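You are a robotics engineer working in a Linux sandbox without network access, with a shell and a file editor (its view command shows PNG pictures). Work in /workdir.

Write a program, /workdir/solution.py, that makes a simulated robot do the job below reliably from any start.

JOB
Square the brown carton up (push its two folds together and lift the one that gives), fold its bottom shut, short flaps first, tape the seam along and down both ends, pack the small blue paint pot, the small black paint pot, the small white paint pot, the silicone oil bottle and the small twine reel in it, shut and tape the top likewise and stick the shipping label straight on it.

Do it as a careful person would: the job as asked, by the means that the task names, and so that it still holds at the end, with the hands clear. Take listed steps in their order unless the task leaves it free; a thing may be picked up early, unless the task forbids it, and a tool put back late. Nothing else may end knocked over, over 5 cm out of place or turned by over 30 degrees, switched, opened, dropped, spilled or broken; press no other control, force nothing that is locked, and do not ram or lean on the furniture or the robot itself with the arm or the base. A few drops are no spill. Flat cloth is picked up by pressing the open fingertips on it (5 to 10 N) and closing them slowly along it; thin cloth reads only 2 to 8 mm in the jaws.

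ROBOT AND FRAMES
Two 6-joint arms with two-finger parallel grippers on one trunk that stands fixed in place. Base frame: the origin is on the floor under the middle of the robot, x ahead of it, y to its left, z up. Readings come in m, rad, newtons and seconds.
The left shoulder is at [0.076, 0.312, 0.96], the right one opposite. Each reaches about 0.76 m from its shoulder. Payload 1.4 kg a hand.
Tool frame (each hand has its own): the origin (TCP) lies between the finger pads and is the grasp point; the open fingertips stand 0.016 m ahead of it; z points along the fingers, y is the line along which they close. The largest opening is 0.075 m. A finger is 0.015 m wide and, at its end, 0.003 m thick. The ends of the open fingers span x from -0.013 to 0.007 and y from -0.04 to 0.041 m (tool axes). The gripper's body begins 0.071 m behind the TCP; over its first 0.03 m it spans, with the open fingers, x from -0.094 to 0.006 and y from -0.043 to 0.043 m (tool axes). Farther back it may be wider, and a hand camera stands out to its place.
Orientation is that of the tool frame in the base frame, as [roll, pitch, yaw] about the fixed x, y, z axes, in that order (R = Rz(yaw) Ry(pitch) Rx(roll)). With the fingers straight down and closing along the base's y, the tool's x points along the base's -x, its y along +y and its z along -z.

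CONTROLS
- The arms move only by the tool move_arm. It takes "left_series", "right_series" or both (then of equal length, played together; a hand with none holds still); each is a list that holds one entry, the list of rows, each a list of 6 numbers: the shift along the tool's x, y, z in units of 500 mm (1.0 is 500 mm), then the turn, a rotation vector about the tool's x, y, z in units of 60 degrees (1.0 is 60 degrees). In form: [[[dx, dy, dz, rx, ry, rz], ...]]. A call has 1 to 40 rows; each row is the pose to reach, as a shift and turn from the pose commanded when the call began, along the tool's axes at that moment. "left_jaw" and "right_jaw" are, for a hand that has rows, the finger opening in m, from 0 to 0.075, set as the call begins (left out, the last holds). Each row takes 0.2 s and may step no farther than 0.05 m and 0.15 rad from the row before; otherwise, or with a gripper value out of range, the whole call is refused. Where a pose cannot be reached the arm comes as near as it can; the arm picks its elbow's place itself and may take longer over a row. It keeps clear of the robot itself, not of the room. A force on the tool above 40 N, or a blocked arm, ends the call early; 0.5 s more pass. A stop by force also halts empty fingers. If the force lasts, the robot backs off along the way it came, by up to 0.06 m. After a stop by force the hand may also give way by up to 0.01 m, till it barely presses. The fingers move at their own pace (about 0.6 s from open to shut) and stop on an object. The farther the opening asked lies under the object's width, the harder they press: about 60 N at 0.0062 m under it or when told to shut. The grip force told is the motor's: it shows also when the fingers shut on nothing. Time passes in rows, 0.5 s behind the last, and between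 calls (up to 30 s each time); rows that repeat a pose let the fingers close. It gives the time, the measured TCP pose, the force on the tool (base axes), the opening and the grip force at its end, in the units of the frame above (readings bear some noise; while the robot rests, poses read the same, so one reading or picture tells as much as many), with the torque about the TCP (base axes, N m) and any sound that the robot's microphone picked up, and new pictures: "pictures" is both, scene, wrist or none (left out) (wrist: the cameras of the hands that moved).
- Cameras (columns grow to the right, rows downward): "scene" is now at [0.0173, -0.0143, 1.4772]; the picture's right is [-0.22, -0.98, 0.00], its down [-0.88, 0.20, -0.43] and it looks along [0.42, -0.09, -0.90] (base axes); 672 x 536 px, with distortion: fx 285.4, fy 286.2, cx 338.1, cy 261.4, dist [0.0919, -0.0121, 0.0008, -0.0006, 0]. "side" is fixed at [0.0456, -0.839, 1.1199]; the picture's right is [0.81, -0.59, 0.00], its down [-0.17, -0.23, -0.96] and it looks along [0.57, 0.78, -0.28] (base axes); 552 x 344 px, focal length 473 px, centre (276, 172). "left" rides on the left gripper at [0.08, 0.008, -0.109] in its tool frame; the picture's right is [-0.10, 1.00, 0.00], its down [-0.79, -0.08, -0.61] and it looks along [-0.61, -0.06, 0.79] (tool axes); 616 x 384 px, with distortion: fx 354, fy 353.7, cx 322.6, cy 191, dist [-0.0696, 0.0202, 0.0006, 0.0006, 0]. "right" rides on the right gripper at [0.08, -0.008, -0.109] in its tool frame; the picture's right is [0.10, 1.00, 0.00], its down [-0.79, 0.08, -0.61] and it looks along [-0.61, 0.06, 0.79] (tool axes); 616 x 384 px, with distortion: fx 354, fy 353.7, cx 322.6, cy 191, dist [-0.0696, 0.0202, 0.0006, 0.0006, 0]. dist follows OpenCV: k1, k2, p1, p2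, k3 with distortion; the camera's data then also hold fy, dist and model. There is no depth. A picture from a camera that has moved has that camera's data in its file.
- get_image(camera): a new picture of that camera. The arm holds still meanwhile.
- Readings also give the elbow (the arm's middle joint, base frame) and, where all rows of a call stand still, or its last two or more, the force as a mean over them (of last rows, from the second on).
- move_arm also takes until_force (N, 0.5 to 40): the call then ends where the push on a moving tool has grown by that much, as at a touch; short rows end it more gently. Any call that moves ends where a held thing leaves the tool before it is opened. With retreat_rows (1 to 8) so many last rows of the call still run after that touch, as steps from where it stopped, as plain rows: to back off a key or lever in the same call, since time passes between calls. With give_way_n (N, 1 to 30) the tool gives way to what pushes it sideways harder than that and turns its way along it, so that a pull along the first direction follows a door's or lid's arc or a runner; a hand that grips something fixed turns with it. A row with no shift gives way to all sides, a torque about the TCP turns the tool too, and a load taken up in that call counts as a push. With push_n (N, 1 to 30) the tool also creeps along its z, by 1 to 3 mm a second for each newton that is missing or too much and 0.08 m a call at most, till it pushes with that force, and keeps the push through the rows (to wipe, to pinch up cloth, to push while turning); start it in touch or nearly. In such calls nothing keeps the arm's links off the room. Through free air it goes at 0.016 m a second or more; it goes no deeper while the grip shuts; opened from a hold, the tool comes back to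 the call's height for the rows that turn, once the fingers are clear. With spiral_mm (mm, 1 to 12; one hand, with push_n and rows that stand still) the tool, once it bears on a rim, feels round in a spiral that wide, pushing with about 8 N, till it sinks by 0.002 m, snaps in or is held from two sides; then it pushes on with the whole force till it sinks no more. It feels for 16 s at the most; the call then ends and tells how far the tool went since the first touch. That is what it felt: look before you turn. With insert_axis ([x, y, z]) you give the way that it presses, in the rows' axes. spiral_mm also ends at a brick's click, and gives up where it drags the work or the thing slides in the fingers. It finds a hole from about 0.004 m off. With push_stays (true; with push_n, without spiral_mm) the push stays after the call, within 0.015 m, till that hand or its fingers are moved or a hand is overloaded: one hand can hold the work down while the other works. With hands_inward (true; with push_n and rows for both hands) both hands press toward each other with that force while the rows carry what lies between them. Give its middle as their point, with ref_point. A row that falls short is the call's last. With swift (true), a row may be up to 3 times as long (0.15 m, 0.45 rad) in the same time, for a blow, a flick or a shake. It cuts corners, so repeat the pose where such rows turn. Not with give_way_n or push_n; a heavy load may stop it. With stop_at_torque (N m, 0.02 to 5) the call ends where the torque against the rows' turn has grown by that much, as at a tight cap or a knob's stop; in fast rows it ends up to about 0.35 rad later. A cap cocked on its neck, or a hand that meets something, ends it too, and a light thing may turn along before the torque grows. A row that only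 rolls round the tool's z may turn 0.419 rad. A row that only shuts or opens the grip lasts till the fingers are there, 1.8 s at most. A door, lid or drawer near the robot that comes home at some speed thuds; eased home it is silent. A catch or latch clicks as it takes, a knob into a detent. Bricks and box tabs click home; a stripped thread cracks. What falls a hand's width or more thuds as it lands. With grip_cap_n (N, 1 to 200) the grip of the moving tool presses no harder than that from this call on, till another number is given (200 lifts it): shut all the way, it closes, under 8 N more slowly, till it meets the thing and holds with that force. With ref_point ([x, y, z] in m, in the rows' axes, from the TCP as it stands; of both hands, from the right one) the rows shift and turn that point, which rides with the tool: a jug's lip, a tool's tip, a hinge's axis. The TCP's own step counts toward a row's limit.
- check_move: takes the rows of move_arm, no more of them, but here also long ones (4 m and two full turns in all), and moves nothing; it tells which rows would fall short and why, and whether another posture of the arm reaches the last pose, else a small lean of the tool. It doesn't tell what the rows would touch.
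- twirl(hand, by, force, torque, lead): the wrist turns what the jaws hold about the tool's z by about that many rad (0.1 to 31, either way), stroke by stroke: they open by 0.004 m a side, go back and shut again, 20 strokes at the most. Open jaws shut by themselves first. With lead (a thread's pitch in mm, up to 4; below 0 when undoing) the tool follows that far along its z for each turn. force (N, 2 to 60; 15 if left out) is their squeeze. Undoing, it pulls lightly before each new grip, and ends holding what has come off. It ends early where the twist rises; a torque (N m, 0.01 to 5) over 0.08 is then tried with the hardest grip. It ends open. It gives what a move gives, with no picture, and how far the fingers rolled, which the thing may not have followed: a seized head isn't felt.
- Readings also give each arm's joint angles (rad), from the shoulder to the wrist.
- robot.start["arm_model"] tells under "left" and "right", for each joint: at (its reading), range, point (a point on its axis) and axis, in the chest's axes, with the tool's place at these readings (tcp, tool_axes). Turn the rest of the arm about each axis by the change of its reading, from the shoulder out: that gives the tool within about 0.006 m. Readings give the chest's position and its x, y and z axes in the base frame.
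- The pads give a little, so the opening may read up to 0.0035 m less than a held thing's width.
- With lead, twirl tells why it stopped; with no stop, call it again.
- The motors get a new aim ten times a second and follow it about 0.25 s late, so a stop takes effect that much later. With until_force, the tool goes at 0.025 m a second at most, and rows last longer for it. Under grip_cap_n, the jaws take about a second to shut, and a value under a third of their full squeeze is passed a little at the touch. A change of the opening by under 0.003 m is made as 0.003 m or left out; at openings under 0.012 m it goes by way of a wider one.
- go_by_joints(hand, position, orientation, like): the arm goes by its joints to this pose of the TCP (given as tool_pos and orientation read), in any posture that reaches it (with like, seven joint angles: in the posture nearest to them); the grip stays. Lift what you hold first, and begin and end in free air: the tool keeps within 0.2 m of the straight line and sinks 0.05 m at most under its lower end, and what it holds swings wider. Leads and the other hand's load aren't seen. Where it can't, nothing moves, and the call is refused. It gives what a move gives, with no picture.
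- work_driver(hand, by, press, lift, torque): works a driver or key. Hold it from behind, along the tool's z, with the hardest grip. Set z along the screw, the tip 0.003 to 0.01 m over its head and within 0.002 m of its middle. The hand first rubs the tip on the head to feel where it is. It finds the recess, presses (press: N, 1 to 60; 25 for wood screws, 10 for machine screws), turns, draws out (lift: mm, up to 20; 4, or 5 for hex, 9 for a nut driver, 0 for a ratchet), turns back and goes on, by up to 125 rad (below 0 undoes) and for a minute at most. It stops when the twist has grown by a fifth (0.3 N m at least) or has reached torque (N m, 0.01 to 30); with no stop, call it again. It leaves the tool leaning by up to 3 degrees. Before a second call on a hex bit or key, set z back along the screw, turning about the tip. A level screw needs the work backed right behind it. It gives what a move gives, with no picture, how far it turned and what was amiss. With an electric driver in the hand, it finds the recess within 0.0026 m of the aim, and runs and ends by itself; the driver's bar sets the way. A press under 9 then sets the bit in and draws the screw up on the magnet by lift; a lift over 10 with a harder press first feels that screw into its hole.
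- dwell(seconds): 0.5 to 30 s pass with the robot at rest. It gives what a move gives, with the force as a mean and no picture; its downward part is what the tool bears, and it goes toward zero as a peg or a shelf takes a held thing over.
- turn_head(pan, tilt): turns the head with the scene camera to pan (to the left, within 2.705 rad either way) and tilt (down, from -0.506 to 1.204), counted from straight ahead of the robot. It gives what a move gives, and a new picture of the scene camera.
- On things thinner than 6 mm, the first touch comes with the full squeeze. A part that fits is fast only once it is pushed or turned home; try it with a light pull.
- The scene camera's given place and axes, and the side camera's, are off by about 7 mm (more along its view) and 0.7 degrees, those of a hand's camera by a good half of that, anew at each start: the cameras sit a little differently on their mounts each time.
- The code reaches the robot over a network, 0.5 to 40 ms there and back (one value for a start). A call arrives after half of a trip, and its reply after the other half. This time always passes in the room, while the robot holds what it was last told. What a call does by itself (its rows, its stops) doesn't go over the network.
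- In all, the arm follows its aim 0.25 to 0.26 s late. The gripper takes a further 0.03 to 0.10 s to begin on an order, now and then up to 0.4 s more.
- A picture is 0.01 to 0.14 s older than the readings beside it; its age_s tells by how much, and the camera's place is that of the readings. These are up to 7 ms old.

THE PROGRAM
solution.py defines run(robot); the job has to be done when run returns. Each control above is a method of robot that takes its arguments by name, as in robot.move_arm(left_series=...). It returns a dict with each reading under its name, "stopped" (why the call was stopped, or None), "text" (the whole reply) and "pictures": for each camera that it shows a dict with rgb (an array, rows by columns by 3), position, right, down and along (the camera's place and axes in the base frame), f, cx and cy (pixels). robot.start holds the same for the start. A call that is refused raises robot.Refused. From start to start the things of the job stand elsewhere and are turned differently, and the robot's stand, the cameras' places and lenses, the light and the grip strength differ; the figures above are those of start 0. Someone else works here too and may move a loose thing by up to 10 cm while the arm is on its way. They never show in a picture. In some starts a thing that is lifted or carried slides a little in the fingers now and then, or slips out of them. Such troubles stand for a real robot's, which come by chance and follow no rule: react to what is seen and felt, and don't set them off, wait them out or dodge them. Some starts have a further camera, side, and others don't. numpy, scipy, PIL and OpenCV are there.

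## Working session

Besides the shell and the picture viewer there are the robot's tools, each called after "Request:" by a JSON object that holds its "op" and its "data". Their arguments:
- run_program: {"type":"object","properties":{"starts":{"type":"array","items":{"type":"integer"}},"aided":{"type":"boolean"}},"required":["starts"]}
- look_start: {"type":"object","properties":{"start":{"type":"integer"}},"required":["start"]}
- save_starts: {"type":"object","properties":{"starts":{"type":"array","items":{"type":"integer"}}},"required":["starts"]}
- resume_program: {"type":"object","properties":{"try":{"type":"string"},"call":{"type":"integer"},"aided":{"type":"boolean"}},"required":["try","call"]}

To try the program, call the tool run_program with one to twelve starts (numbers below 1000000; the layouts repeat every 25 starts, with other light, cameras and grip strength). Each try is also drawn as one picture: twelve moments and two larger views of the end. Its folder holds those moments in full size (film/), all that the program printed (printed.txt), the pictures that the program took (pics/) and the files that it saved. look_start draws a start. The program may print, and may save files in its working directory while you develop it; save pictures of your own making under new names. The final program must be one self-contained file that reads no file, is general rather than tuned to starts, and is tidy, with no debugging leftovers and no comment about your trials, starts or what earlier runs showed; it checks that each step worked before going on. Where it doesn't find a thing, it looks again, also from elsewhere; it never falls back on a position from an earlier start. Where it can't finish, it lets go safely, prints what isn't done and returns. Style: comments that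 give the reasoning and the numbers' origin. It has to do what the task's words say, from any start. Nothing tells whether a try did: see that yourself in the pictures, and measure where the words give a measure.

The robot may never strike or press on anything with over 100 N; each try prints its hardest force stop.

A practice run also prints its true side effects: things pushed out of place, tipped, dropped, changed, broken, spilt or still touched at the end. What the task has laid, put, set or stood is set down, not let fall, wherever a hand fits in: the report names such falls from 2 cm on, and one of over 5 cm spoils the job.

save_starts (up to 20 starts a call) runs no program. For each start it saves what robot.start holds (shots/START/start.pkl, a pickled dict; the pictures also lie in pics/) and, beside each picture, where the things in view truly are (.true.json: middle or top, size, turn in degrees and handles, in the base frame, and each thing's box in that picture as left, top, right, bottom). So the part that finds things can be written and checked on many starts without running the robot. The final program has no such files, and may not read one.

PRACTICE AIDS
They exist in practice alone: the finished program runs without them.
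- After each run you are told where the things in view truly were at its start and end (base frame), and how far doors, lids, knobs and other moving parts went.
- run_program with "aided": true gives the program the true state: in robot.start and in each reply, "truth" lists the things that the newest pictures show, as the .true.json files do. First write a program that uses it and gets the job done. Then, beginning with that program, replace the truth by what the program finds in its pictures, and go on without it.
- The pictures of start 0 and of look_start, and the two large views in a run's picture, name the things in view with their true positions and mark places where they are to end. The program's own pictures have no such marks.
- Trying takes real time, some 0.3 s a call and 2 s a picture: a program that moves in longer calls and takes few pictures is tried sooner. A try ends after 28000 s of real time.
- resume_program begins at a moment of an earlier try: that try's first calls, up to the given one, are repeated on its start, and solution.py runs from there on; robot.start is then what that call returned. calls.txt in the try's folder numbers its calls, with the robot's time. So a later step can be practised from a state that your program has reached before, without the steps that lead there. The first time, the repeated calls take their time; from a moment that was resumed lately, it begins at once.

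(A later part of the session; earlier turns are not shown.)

```bash
cd /workdir && sed -n 660,921p src/p5_job.py
```

```text
        def pinch(x, z=0.0):
            # The free end curls up by about 15 mm.
            return self.feeder @ frame([x, 0, 0.015 + z], aim(0, 78, 90))

        self.approach(locate, lambda: arm.travel(pinch(-0.12, 0.01), self.clutter(), 0.03, 0.015))
        arm.lead([pinch(x) for x in (-0.1, -0.1, -0.075, -0.065, -0.065)])
        trace('at', self.feeder)  #dev
        arm.grip(0, FULL_GRIP)
        arm.go(pinch(-0.07, 0.015), pinch(-0.09, 0.04), pinch(-0.15, 0.08), step=0.01)
        trace('peeled', self.feeder)  #dev
        picture = self.eye.scene()
        far_end = app(self.feeder, cuboid(np.arange(0.03, 0.055, 0.005), np.arange(-0.03, 0.031, 0.005), [0]))
        print('   on feeder', picture.at(picture.layer('white'), picture.project(far_end)).mean().round(2))  #dev
        if picture.at(picture.layer('white'), picture.project(far_end)).mean() > 0.4:
            raise Trouble('the label is still on its feeder')
        arm.load = Load([0, 0, 0.07, 0.05], 0.01)

    def stick_label(self):
        """The left hand lays it along the seam; the right fingertips hold it, then dab it down."""
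        left, right, carton = self.left, self.right, self.carton

        def laying(y, z):
            return touching(carton.point(LABEL_ASIDE, y, CARD + z), carton.aim(-90, 70, 90))

        def dabbing(y, z):
            return touching(carton.point(LABEL_ASIDE, y, CARD + z), carton.aim(90, 15))

        def dab(y):
            right.lead([dabbing(y, 0.018)])
            right.go(dabbing(y, 0), push=-7 * UP, step=0.01)

        if not left.load.weight:
            self.place_carton(self.home)
            self.take_label()
        self.approach(lambda near: self.locate_carton(near, [right]),
                      lambda: left.travel(laying(0.04, 0.11), self.clutter()))
        # Its free end hangs down, touches first and sticks; the hand gives way as the rest comes down.
        left.lead([laying(y, z) for y, z in ((0.03, 0.08), (0.03, 0.06), (0.036, 0.04), (0.04, 0.025), (0.04, 0.015))], 5)
        trace('laid', carton.pose)  #dev
        right.travel(dabbing(-0.035, 0.04), self.clutter(), 0.035, 0.015)
        dab(-0.035)
        trace('held', carton.pose)  #dev
        left.load = Load()
        left.grip(0.006)
        left.go(*[laying(0.04 + out, 0.015 + out / 5) for out in (0.015, 0.03, 0.06)], step=0.005)
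        left.go(laying(0.14, 0.08))
        self.park(left)
        for y in (-0.035, -0.012, 0.012, 0.035):
            if y > -0.03:
                dab(y)
            right.go(dabbing(y, 0.025))
        self.park()
        trace('end', carton.pose)  #dev

    def check_label(self):
        top = self.locate_carton() @ frame([LABEL_ASIDE, 0, UPRIGHT + CARD], Rz(90))
        off = inv(top) @ self.find('label', label, top, (0.06, 0.06), (-20, 0, 20)).pose
        print('   label', (off[:2, 3] * 1000).round(), round(yaw_of(off), 1))  #dev
        if abs(yaw_of(off)) > 8 or abs(off[0, 3]) > HALF_LENGTH - 0.057 or abs(off[1, 3]) > 0.02:
            raise Trouble('the label does not lie straight on the top')

    # ----- Turning the shut carton -----

    def wring(self, goal, by):
        """Squeeze two facing walls, bring the carton to the goal's place and turn it clockwise.

        The squeeze runs from the left hand to the right one. They reach from where it points ahead
        to where it points to the right, so one stroke turns the carton by about a quarter.
        """
        left, right, carton = self.left, self.right, self.carton

        def hands(place, heading, out=0.0, up=0.0):
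            half = (HALF_WIDTH, HALF_LENGTH)[quarters % 2]
            M = frame(place + UP * (carton.rim - 0.03 + up), Rz(heading))
            # The fingertips stand 8 mm to either side, so that the squeeze helps the turn.
            aside = 0.008 * np.clip(by / 30, -1, 1)
            near, far = app(M, [[-half - 0.004 - out, 0.015 + aside, 0], [half + 0.006 + out, 0.015 - aside, 0.01]])
            # Upright, the right hand can follow a quarter turn; leaning, both stay clear of open flaps.
            if by > 45:
                return (touching(near, aim(np.interp(heading, [-100, 30], [-68, -50]), 52, 90)),
                        touching(far, aim(heading, 0), HEEL))
            return touching(near, aim(-68, 48, -90)), touching(far, aim(50, 45, 90))

        def start():
            return carton.pose[:3, 3], yaw_of(carton.pose @ frame(R=Rz(-90 * quarters)))

        def hover():
            right.travel(hands(*start(), 0.028, 0.05)[1], self.clutter(), 0, 0.015)
            left.travel(hands(*start(), 0.035)[0], self.clutter(), 0, 0.015)

        quarters = round((yaw_of(carton.pose) - by / 2 + (45 if by > 45 else 80)) / 90)
        self.approach(self.locate_carton, hover)
        (place, heading), end = start(), goal[:3, 3]
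        self.rig.lead([hands(place, heading, out) for out in (0.028, 0.015)])
        # First along the squeeze, which cannot slip; the carton turns a tenth less than the hands.
        line = Rz(heading)[:, 0]
        halfway = place + line * (line @ (end - place))
        way = [(place, heading)] + [(halfway + (end - halfway) * share, heading - 1.1 * by * share)
                                    for share in np.linspace(0, 1, 2 + int(abs(by) / 10))]
        targets = {left: [], right: []}
        for place, heading in way:
            for arm, pose, part in zip(self.rig.arms, hands(place, heading), (TIP, HEEL)):
                targets[arm].append(arm.target(pose, -5 * arm.side * Rz(heading)[:, 0], part))
        self.rig.play(targets, 0.013)
        trace('wrung', goal)  #dev
        carton.pose = frame(end, Rz(-by) @ carton.pose[:3, :3])
        away = [hands(end, heading, out, up) for out, up in ((0, 0), (0.025, 0), (0.03, 0.06))]
        self.rig.play({arm: [arm.target(pair[k]) for pair in away] for k, arm in enumerate(self.rig.arms)}, 0.02)

    def place_carton(self, goal, near_enough=0.022):
        for strokes in itertools.count():
            self.locate_carton()
            by = (yaw_of(self.carton.pose) - yaw_of(goal) + 45) % 360 - 45
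            # The same tolerance holds for the middle and for what the turn does 0.15 m from it.
            if max(apart(self.carton.pose, goal), 0.15 * np.radians(abs(by))) < near_enough:
                return
            if strokes == 5:
                raise Trouble('the carton does not get to its place')
            # Across the robot's view the carton is longer, and the left hand needs room before it.
            self.wring(moved(goal, [0.015 * (by > 110), 0, 0]), by if by < 110 else 93)
            self.park()

    def turn_round(self):
        self.place_carton(self.home @ frame(R=Rz(180)))
        self.carton.pose = self.carton.pose @ frame(R=Rz(180))

    def lay_down(self):
        """Lift the carton between the fingertips, before its middle, so that it swings on to its side."""
        carton = self.carton
        self.place_carton(self.home)
        # x and z of the fingertips, and the hands' own turn. They begin just under its centre of
        # mass, 115 mm up, and rise no higher than its far edge needs to pass under them.
        way = (-0.02, 0.108, 0), (-0.015, 0.14, 12), (0, 0.162, 30), (0.01, 0.15, 42), (0.015, 0.105, 50)

        def poses(arm, lean, out=0.0):
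            heading, pitch, roll = lean
            return [touching(app(carton.pose, [x, -arm.side * (HALF_LENGTH + 0.004 + out), z]),
                             carton.pose[:3, :3] @ Ry(pitch + by) @ aim(heading, 90, roll)) for x, z, by in way]

        def lean(arm):
            # The hand stays out of the carton's swing. The more squarely it faces it, the less it slips.
            swing = block(carton.pose, 0.34, 2 * HALF_LENGTH, 0.3)
            return arm.choose(itertools.product(arm.side * np.arange(40, 66, 5), (10, 20, 30), range(-90, 91, 30)),
                              lambda lean: poses(arm, lean) + poses(arm, lean, 0.035)[:1],
                              [BENCH, swing, *self.clutter('carton')], behind=-0.025,
                              cost=lambda lean: (lean[1] - abs(lean[0])) / 400)[0]

        leans = {arm: lean(arm) for arm in self.rig.arms}
        print('   flip', *leans.values(), np.round(self.left.chosen, 3), np.round(self.right.chosen, 3))  #dev

        def hover():
            for arm in self.rig.arms:
                arm.travel(poses(arm, leans[arm], 0.035)[0], self.clutter(), 0)

        self.approach(self.locate_carton, hover)
        self.rig.lead([[poses(arm, leans[arm], out)[0] for arm in self.rig.arms] for out in (0.035, 0.015, 0.005)])
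        # 7 N of squeeze hold the carton's 1.2 N and still let it turn.
        targets = {arm: [arm.target(pose, 7 * arm.side * carton.pose[:3, 1] + 0.6 * UP)
                         for pose in poses(arm, leans[arm])] for arm in self.rig.arms}
        self.rig.play({arm: way[:1] for arm, way in targets.items()}, 0.013)
        trace('flip 0', carton.pose)  #dev
        self.rig.play({arm: way[1:] for arm, way in targets.items()}, 0.013)
        trace('flip 1', carton.pose)  #dev
        self.rig.play({arm: [arm.target(moved(poses(arm, leans[arm], out)[-1], UP * up))
                             for out, up in ((0, 0), (0.035, 0), (0.035, 0.03))] for arm in self.rig.arms}, 0.015)

    def turn_over(self):
        self.far_flaps, self.turning = SHUT, True
        if self.carton is not None and self.carton.rim == BOTTOM_UP:
            self.lay_down()
            self.see_which_way_up()
        if self.carton is None:
            self.stand_up()
            self.see_which_way_up()
        if self.carton is None or self.carton.rim != UPRIGHT:
            raise Trouble('the carton has not come upright')
        self.turning = False

    def steps(self):
        def shut(end):
            return [(f'fold the {end} flaps', self.fold_flaps),
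                    (f'tape the first half of the {end} seam', self.tape_half),
                    (f'turn the carton round for the rest of the {end} seam', self.turn_round),
                    (f'tape the second half of the {end} seam', self.tape_half)]

        return [('find the things', self.survey), ('make room', self.make_room),
                ('square the carton up', self.square_up), ('stand it up', self.set_up),
                *shut('bottom'), ('turn the carton over', self.turn_over),
                *[(f'pack the {item.name}', lambda item=item: self.pack(item)) for item in ITEMS],
                *shut('top'), ('stick the label on', self.stick_label),
                ('get the label straight', self.check_label), ('put the tape gun back', self.put_gun_back)]

    # ----- When a step does not come off -----

    def back_off(self, arm):
        """Take the strain off a hand, and draw it away from what it works on."""
        self.rig.play({arm: [arm.angles + arm.give(arm.angles)]})
        if arm.load.weight:
            arm.go(moved(arm.pose, UP * np.clip(TABLE + 0.25 - arm.pose[2, 3], 0.02, 0.2)), step=0.02)
        elif apart(arm.pose, PARKED[arm.name]) > 0.06:
            if arm.squeeze > 0.7 and arm.opening > 0.001:
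                arm.grip(min(arm.opening + 0.025, 0.075))
            arm.go(moved(arm.pose @ frame([0, 0, -0.04]), UP * 0.02), step=0.015)

    def let_go(self):
        """Bring the hands clear, and set down the gun or an item that they still hold."""
        def put_away(arm):
            if arm is self.right and self.grip is not None:
                if arm.opening > HANDLE[0]:
                    self.put_gun(self.gun)
                arm.load, self.grip = Load(), None
            elif self.in_hand and arm.load.weight:
                if arm.opening > self.in_hand.held / 2:
                    self.set_down(arm, self.taken_at)
                arm.load, self.in_hand = Load(), None

        for move, arm in itertools.product((self.back_off, put_away, self.park), (self.right, self.left)):
            try:
                move(arm)
            except Trouble as why:
                print(f'While letting go: {why}.')

    def take_stock(self):
        """After a mishap the carton may stand or lie in another way than is thought."""
        if self.edge is None:
            return
        self.park()
        if self.turning:
            self.see_which_way_up()
        elif self.carton is None:
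            self.see_open_carton()
        if self.carton is not None:
            self.see_flaps()

    def attempt(self, name, step):
        """Each step begins by looking at how things are, so it can simply be done again."""
        for again in range(TRIES):
            try:
                if again:
                    self.take_stock()
                step()
                return True
            except Trouble as why:
                print(f'Could not {name}: {why}.')
                print('FAILED', D.n, [f'{f.name}:{f.lineno}' for f in traceback.extract_tb(why.__traceback__)][1:])  #dev
                if not RETRY: return False  #dev
                self.let_go()
        return False


def run(robot):
    job = Job(robot)
    steps = job.steps()
    for done, (name, step) in enumerate(steps):
        if not job.attempt(name, step):
            left_over = steps[done:-1]
            if job.gun_rest is not None and not job.attempt(*steps[-1]):
                left_over.append(steps[-1])
            print('Not done: ' + '; '.join(name for name, _ in left_over) + '.')
            return
    print('The job is done.')
```

```bash
cd /workdir && cat src/p4_bench.py
```

```text
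from p3_things import *  #dev

# ---------------------------------------------------------------------------------------------
# The job: what is known of the bench, and the tape gun's handling
# ---------------------------------------------------------------------------------------------

PARKED = {'left': frame([0.2, 0.58, 1.0], aim(50, 10)), 'right': frame([0.0, -0.66, 0.98], aim(-100, 10))}
# Before anything is found: all that lies on the bench is under 0.1 m high, but for a card that
# stands at its back.
LYING_THINGS = block(on_table(0.6, 0), 0.8, 1.8, 0.09)
BACK, BACK_HEIGHT = 0.68, 0.29

# Two grips on the gun's handle, in the gun's frame. The plain one reaches it as it is found, with
# more tilt the farther off that is. The working one is turned half round, so that the wrist can hold the gun nose down at the carton;
# it needs the gun to lie turned outward.
PLAIN_GRIPS = [frame([0.025, 0, -0.002], axes(Ry(-tilt) @ -UP, [-1, 0, 0])) for tilt in (0, 12, 24, 36)]
WORKING_GRIP = frame([0.048, 0, -0.005], axes(Ry(-15) @ -UP, [1, 0, 0]))
HANDLE = 0.014, 0.028  # what the opening reads on it
FULL_GRIP = 200

STARTED, SPRUNG = 22, 50  # a flap that has been bent to 45 or 90 degrees springs back to these
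FOLDED = 36  # from this angle on, the open fingers of one hand reach both long flaps from above
BOTTOM_UP, UPRIGHT = 0.177, 0.101  # height of the upper creases, on open flaps and on the bottom
# Edges of the fingers from tip to root: the four of the shut pair, and the back of one open finger.
SHUT_EDGES = np.array([[(tip, side * 0.003, 0.016), (root, side * 0.018, -0.04)]
                       for tip, root in ((-0.012, -0.058), (0.006, 0.006)) for side in (-1, 1)])
OPEN_EDGE = np.array([[(-0.003, -0.0405, 0.016), (-0.003, -0.0595, -0.04)]])


class Standing:
    """The standing carton: its frame on the bench, its upper creases' height, its flaps' angles."""

    def __init__(self, pose, rim, square):
        self.pose, self.rim, self.square, self.flaps = pose, rim, square, OPEN.copy()

    def plates(self, pose, square, *flaps):
        return carton_plates(pose @ frame(UP * (self.rim - WALL / 2)), square, flaps,
                             OPEN if self.rim == BOTTOM_UP else SHUT)

    def model(self, pose, *shape):
        return card(self.plates(pose, *shape))

    def box(self):
        above = FLAP * np.cos(np.radians(min(self.flaps.min(), 85)))
        skew = HALF_WIDTH * abs(np.cos(np.radians(self.square)))
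        return block(self.pose, 2 * HALF_WIDTH + CARD, 2 * (HALF_LENGTH + skew) + CARD, self.rim + above)

    def in_view(self):
        """The flaps whose angles a picture can tell: the long ones hide the short ones once they lean."""
        return (NEAR, FAR) if self.flaps[[NEAR, FAR]].max() > 15 else (NEAR, FAR, LEFT, RIGHT)

    def outline(self, picture, side=None, angle=None):
        """The pixels that the carton covers, or would cover with one flap at another angle."""
        flaps = np.where(np.arange(4) == side, angle, self.flaps)
        return picture.draw([plate.corners() for plate in self.plates(self.pose, self.square, *flaps)]) > 0

    def raised_flaps(self, picture):
        """The flaps' angles, put right where card shows beyond the outline as a raised flap would."""
        flaps = self.flaps.copy()
        beyond = (cv2.dilate(self.outline(picture).astype(np.uint8), np.ones((5, 5))) == 0) & ~picture.hidden
        for side, angle in itertools.product(self.in_view(), (SPRUNG, STARTED, 0)):
            only = beyond & self.outline(picture, side, angle)
            if angle < self.flaps[side] - 15 and only.sum() > 25 and picture.layer('card')[only].mean() > 0.75:
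                flaps[side] = angle
        return flaps

    def point(self, x, y, z=0.0):
        """A point in the carton's axes, with z counted from the upper creases."""
        return app(self.pose, [x, y, self.rim + z])

    def aim(self, heading, tilt, roll=0.0):
        return self.pose[:3, :3] @ aim(heading, tilt, roll)

    def flap(self, side, angle=0.0):
        """A frame in the middle of a flap's crease: z along the flap, x out of its outer face."""
        return self.pose @ carton_wall(side, self.square) @ frame(UP * self.rim, Ry(-angle))

    def way_down(self, side, last):
        """Angles 8 degrees apart for a finger that folds a flap, from well outside of it."""
        return range(last, int(self.flaps[side]) - 16, -8)[::-1]

    def folding(self, side, angle, R, place, reach=0.056, edges=SHUT_EDGES):
        """The tool pose in which a finger holds a flap at this angle, at a place along its crease.

        At first the finger's slanting edge bears on the flap's free edge, which presses the carton
        down and keeps it from sliding. Once the flap lies along the finger, the tip takes over.
        """
        flap, runs = self.flap(side, angle), edges[:, 1] - edges[:, 0]
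        seen = runs @ R.T @ self.flap(side)[:3, :3]
        slants = np.degrees(np.arctan2(-seen[:, 0], seen[:, 2]))
        k = slants.argmax()
        if angle >= slants[k]:
            return touching(app(flap, [0, place, reach]), R, edges[k, 0])
        share = (FLAP - reach) / np.hypot(seen[k, 0], seen[k, 2])
        return touching(app(flap, [0, place + share * seen[k, 1], FLAP]), R, edges[k, 0] + share * runs[k])


class Workplace:
    """Keeps track of the things on the bench, and finds them again when they have moved."""

    def __init__(self, robot):
        self.rig = Rig(robot)
        self.left, self.right = self.rig.arms
        self.eye = Eye(self.rig)
        self.edge = None
        self.lying, self.square, self.far_flaps = None, 2.0, OPEN  # the carton while it does not stand
        self.carton = None
        self.gun = self.gun_home = self.gun_rest = self.grip = None
        self.feeder = None
        self.items = {}

    def feeder_box(self):
        return Box(self.feeder @ frame([0.015, 0, -LABEL_HEIGHT / 2]), [0.145, 0.12, LABEL_HEIGHT])

    def clutter(self, *without):
        """Boxes round all that is on the bench, but for the things named."""
        if self.edge is None:
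            return [LYING_THINGS, block(on_table(BACK + 0.2, -0.15), 0.4, 0.8, BACK_HEIGHT)]
        boxes = {'back': block(on_table(max(BACK, self.edge + 0.44) + 0.2, -0.15), 0.4, 0.8, BACK_HEIGHT),
                 'feeder': self.feeder_box()}
        if self.carton is not None:
            boxes['carton'] = self.carton.box()
        else:
            corners = np.concatenate([plate.corners() for plate in lying_plates(frame(), self.square, self.far_flaps)])
            low, high = corners.min(0), corners.max(0)
            boxes['carton'] = Box(self.lying @ frame((low + high) / 2), high - low)
        if self.grip is None:
            boxes['handle'] = Box(self.gun, [0.12, 0.022, 0.03])
            boxes['gun'] = Box(self.gun @ frame([0.16, 0.018, 0]), [0.17, 0.125, 2 * GUN_HEIGHT])
        for item, pose in self.items.items():
            boxes[item] = block(pose, item.width, item.width, item.height)
        return [box for name, box in boxes.items() if name not in without]

    def park(self, *arms):
        """Move hands out of the head camera's view."""
        for arm in arms or self.rig.arms:
            if apart(arm.pose, PARKED[arm.name]) > 0.06:
                arm.travel(PARKED[arm.name], self.clutter())

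    def find(self, what, model, middle, reach, turns=(0,), shape=(), slack=(), picture=None, free=None):
        """Search for a thing; if that fails, again with the free hands parked and the head turned."""
        def pictures():
            yield picture or self.eye.scene()
            self.park(*(self.rig.arms if free is None else free))
            for head in (HEAD, *OTHER_HEADS):
                yield self.eye.scene(head)

        sightings = []
        for each in pictures():
            seen = search(each, model, middle, reach, turns, shape, slack)
            check(what, seen, each, model)  #dev
            if seen.clear:
                return seen
            sightings += [seen] * seen.sure
        if not sightings:
            raise Trouble(f'the {what} is not to be seen')
        return max(sightings, key=lambda seen: seen.share)

    def track(self, what, model, pose, turns=(0,), shape=(), slack=(), hand=None, picture=None, free=None):
        """Measure a thing where it was last, with a hand's camera if one is given, or else search."""
        near = self.eye.take(hand.name) if hand else picture or self.eye.scene()
        seen = measure([near], model, pose, shape, slack)
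        check(what, seen, near, model)  #dev
        if seen.clear:
            return seen
        # Someone else may have moved it by 0.1 m.
        return self.find(what, model, pose, (0.14, 0.14), turns, shape, slack, None if hand else near, free)

    def approach(self, locate, hover):
        """Bring the hands near a thing, and again if it has moved meanwhile or they had to leave."""
        pose = locate(False)
        for _ in range(3):
            hover()
            hands = [arm.pose for arm in self.rig.arms]
            before, pose = pose, locate(True)
            if apart(pose, before) < 0.012 and np.linalg.norm(turn_between(pose, before)) < 0.15:
                if any(apart(arm.pose, hand) > 0.02 for arm, hand in zip(self.rig.arms, hands)):
                    hover()
                return
        raise Trouble('it does not stay in its place')

    def lying_model(self, pose, square):
        return card(lying_plates(pose, square, self.far_flaps))

    def locate_lying(self, near=False):
        seen = self.track('carton', self.lying_model, self.lying, range(-30, 31, 10), [self.square],
                          [0.1 if self.square < 10 else 8])
        self.lying, self.square = seen.pose, seen.shape[0]
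        return self.lying

    def locate_carton(self, near=False, free=None):
        """With a hand near it, less of the carton is seen, so its shape is then taken as known."""
        carton, picture = self.carton, self.eye.scene()
        for _ in range(2):
            seen = self.track('carton', carton.model, carton.pose, range(-75, 91, 15), [carton.square, *carton.flaps],
                              [1] * 5 if near else [5, 6, 6, 6, 6], picture=picture, free=free)
            carton.pose, carton.square, carton.flaps, picture = seen.pose, seen.shape[0], seen.shape[1:], seen.pictures[0]
            expected, carton.flaps = carton.flaps, carton.raised_flaps(picture)
            if (carton.flaps == expected).all():
                break
            print('   OPEN', carton.flaps.round())  #dev
        return carton.pose

    def locate_item(self, item, hand=None, picture=None):
        seen = self.track(item.name, item.model, self.items[item], hand=hand, picture=picture)
        # Whether it stands on the mat or beside it makes 4 mm in its measured place.
        foot = ground(seen.pictures[0], *seen.pose[:2, 3])[0]
        if abs(foot[2, 3] - seen.pose[2, 3]) > MAT / 2:
            foot[:3, 3] = measure(seen.pictures, item.model, foot).pose[:3, 3]
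        self.items[item] = foot
        return foot

    def look_at_end(self):
        """A picture of the standing carton's right end and top, from the right hand's camera."""
        arm, carton = self.right, self.carton
        # The camera sees this place, in tool axes, from 0.3 m and just clear of the fingertips.
        in_view = np.array([-0.05, 0, 0.16])
        poses = [touching(carton.point(0, -HALF_LENGTH, -0.03), carton.aim(heading, tilt), in_view)
                 for heading in (80, 70, 60, 50) for tilt in (38, 30, 22)]
        arm.travel(arm.choose(poses, lambda pose: [pose], self.clutter())[0], self.clutter(), 0.075)
        picture = self.eye.take('right')
        self.park(arm)
        return picture

    def tape_on_end(self, picture):
        """Places (x, z from the bench) in a 4 mm grid on the right end wall that show tape."""
        grid = cuboid(np.arange(-0.1, 0.1, 0.004), [-HALF_LENGTH - CARD / 2], np.arange(0, self.carton.rim - 0.004, 0.004))
        taped = grid[picture.at(picture.layer('tape'), picture.project(app(self.carton.pose, grid))) > 0.5]
        keep(picture, self.carton.model(self.carton.pose, 90, *self.carton.flaps), 'end'); print('   end', len(taped), *((taped.min(0), taped.max(0), np.median(taped, axis=0)) if len(taped) else ()))  #dev
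        return taped[:, ::2]

    def see_flaps(self):
        """From above, a half-raised long flap hides in the carton's outline; from the end it shows."""
        carton = self.carton
        self.locate_carton()
        pictures = [self.eye.scene(), self.look_at_end()]

        def agreement(side, angle):
            # Of angles that the pictures cannot tell apart, the one that was expected wins.
            return sum((picture.layer('card') - 0.5)[carton.outline(picture, side, angle) & ~picture.hidden].sum()
                       for picture in pictures) - abs(angle - carton.flaps[side])

        for side in 2 * carton.in_view():
            carton.flaps[side] = max([carton.flaps[side], *range(0, 91, 6)], key=lambda angle: agreement(side, angle))
        print('   flaps', carton.flaps.round(), flaps()); [keep(p, carton.model(carton.pose, carton.square, *carton.flaps), 'flaps') for p in pictures]  #dev

    def see_which_way_up(self):
        """With its bottom taped it has one outline whichever way up it is; the tape on its end tells."""
        if self.carton is None:
            self.carton = Standing(self.lying @ frame([-FLAP / 2, 0, 0]), UPRIGHT, 90.0)
        self.carton = Standing(self.carton.pose, BOTTOM_UP, 90.0)
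        self.carton.flaps = SHUT.copy()
        self.park()
        pose = self.find('carton', self.carton.model, self.carton.pose, (0.15, 0.15), range(-30, 31, 15),
                         [90, *SHUT], [3] * 5).pose
        self.carton.pose = pose
        taped = self.tape_on_end(self.look_at_end())
        if len(taped) < 30:
            raise Trouble("no tape is seen on the carton's end")
        x, z = np.median(taped, axis=0)
        if z < 0.05:
            self.carton = Standing(pose, UPRIGHT, 90.0)
        elif z < 0.11 and x > 0:
            self.carton, self.lying, self.square = None, pose @ frame([FLAP / 2, 0, 0]), 90.0
        elif z < 0.11:
            raise Trouble('the carton lies with its opening away from the hands')

    def see_open_carton(self):
        """While all its flaps are open it may lie, flat or squared to any degree, or stand."""
        picture, standing = self.eye.scene(), Standing(self.lying, BOTTOM_UP, 85.0)
        lying = max((search(picture, self.lying_model, self.lying, (0.14, 0.14), range(-30, 31, 15), [square], [8])
                     for square in (2, 25, 50, 75, 100)), key=lambda seen: seen.merit)
        upright = search(picture, standing.model, self.lying @ frame([0.05, 0, 0]),
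                         (0.16, 0.14), range(-30, 31, 15), [85, *OPEN], [8] * 5)
        check('carton', lying, picture, self.lying_model); print('   upright', round(upright.merit, 2), round(lying.merit, 2))  #dev
        if not (lying.sure or upright.sure):
            raise Trouble('the carton is not to be seen')
        if upright.merit > lying.merit:
            self.carton, standing.pose, standing.square = standing, upright.pose, upright.shape[0]
        else:
            self.lying, self.square = lying.pose, max(lying.shape[0], 2)

    def survey(self):
        """Calibrate on the flat carton, then find everything else."""
        self.park()
        flat = self.find('flat carton', flat_carton, on_table(0.45, -0.18), (0.2, 0.2), range(-40, 41, 10)).pose
        scenes, views = [self.eye.scene()], []
        flat = measure(scenes, flat_carton, flat).pose
        for arm in self.rig.arms:
            outline = app(flat, RING * [0.14, 0.2, 0] + [0, -HALF_WIDTH, 0])
            for angles in self.eye.viewpoints(arm, outline, self.clutter()):
                arm.travel(arm.posture(angles).tools[0], self.clutter(), jaw=0)
                picture = self.eye.take(arm.name)
                views.append((arm, arm.angles, picture))
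            self.park(arm)
        scenes.append(self.eye.scene())
        again = measure(scenes[1:], flat_carton, flat)
        if not again.sure or apart(again.pose, flat) > 0.003:
            raise Trouble('the carton was moved during the calibration')
        self.lying = self.eye.calibrate(flat, scenes, views)
        picture = self.eye.scene()
        self.gun = self.gun_home = self.find('tape gun', gun, frame([0.44, -0.56, TABLE + GUN_HEIGHT]),
                                             (0.2, 0.24), range(-40, 41, 10), picture=picture).pose
        self.feeder = self.find('label', feeder, frame([0.6, 0.1, TABLE + LABEL_HEIGHT]), (0.2, 0.3),
                                range(-30, 31, 15), picture=picture).pose
        self.items = {item: self.find(item.name, item.model, frame([0.44, 0.12, TABLE + MAT]), (0.24, 0.32),
                                      picture=picture).pose for item in ITEMS}
        self.edge = bench_edge(picture)

    def take_gun(self, grip, free=None):
        arm = self.right

        def locate(near):
            self.gun = self.track('tape gun', gun, self.gun, range(-30, 31, 10), hand=near and arm, free=free).pose
            return self.gun

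        def hover():
            arm.travel(moved(self.gun @ grip, UP * 0.07), self.clutter(), jaw=0.06)

        self.approach(locate, hover)
        pose = self.gun @ grip
        arm.lead([moved(pose, UP * 0.045), moved(pose, UP * 0.02), pose, pose])
        if not HANDLE[0] < arm.grip(0, FULL_GRIP) < HANDLE[1]:
            raise Trouble("the fingers missed the gun's handle")
        self.hold_gun(grip)
        trace_gun('grip')  #dev
        arm.go(moved(pose, UP * 0.02), moved(pose, UP * 0.1), step=0.02)
        trace_gun('lifted')  #dev
        self.feel_gun()

    def hold_gun(self, grip):
        self.grip = grip
        self.right.load = Load(np.c_[app(inv(grip), GUN_BALLS[:, :3]), GUN_BALLS[:, 3]], GUN_WEIGHT,
                               app(inv(grip), GUN_MIDDLE))

    def feel_gun(self):
        if self.right.opening < HANDLE[0]:
            raise Trouble('the gun has slipped out of the fingers')

    def see_gun_in_hand(self):
        """Correct the grip by how the held gun is seen; it can slide and turn between the pads."""
        pictures = [self.eye.scene(), self.eye.take('right')]

        def held(grip):
            return gun(self.right.pose @ inv(grip))

        grip = max((self.grip @ frame(R=Ry(droop)) for droop in range(-24, 25, 4)),
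                   key=lambda grip: pictures[0].best_shift(held(grip), ZERO[None])[1])
        # The pads' normal is the tool's y; the other spreads are for the arm's own errors.
        x, _, share = fit(pictures, lambda x: held(grip @ twist(x)),
                          [0.008, 0.002, 0.004, 0.015, 0.06, 0.015], (0.016, 0.01, 0.006, 0.004))
        print('   droop', np.degrees(turn_between(self.grip, grip)).round(), [round(pictures[0].best_shift(held(self.grip @ frame(R=Ry(d))), ZERO[None])[1], 2) for d in range(-24, 25, 4)]); check_held(x, share, pictures, self.right.pose @ inv(grip @ twist(x)), self.right.pose @ inv(self.grip))  #dev
        if share < 0.4:
            raise Trouble('the gun is not as expected in the hand')
        self.hold_gun(grip @ twist(x))

    def put_gun(self, place):
        arm, pose = self.right, place @ self.grip
        arm.travel(moved(pose, UP * 0.09), self.clutter())
        self.feel_gun()
        arm.lead([moved(pose, UP * 0.04), moved(pose, UP * 0.012)])
        # With the weight no longer allowed for, the soft arm lets the gun down on the bench.
        arm.load, self.grip, self.gun = Load(), None, place
        arm.go(pose, step=0.01)
        arm.grip(0.06)
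        arm.go(moved(pose, UP * 0.09))

    def plain_grip(self, *places):
        return self.right.choose(PLAIN_GRIPS, lambda grip: [moved(place @ grip, UP * z) for place in places
                                                            for z in (0, 0.07)])[0]

    def rest_for_gun(self):
        """A bare place, as far to the right as can be, at which both grips reach the gun."""
        picture, grips = self.eye.scene(), (self.plain_grip(self.gun), WORKING_GRIP)
        bare = np.maximum(picture.layer('bench'), picture.draw([points for points, _ in gun(self.gun)]) > 0)
        head = np.r_[RING * 0.06 + ROLL, RING[::2] * 0.03 + ROLLER, RING[::2] * 0.03 + [0.19, -0.01, 0]]
        places = [frame([x, y, TABLE + GUN_HEIGHT], Rz(yaw)) for x, y, yaw
                  in itertools.product(np.arange(0.22, 0.43, 0.02), np.arange(-0.77, -0.52, 0.02), range(0, 46, 5))]

        def cost(place):
            taken = 1 - picture.at(bare, picture.project(app(place, head - UP * GUN_HEIGHT))).mean()
            return 2 * taken + 0.7 * app(place, ROLL)[1]

        # The gun rests on its roll, which has to be well on the bench.
        return self.right.choose([place for place in places if app(place, ROLL)[0] > self.edge + 0.065],
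                                 lambda place: [moved(place @ grip, UP * z) for grip in grips for z in (0, 0.07)],
                                 cost=cost)[0]
```

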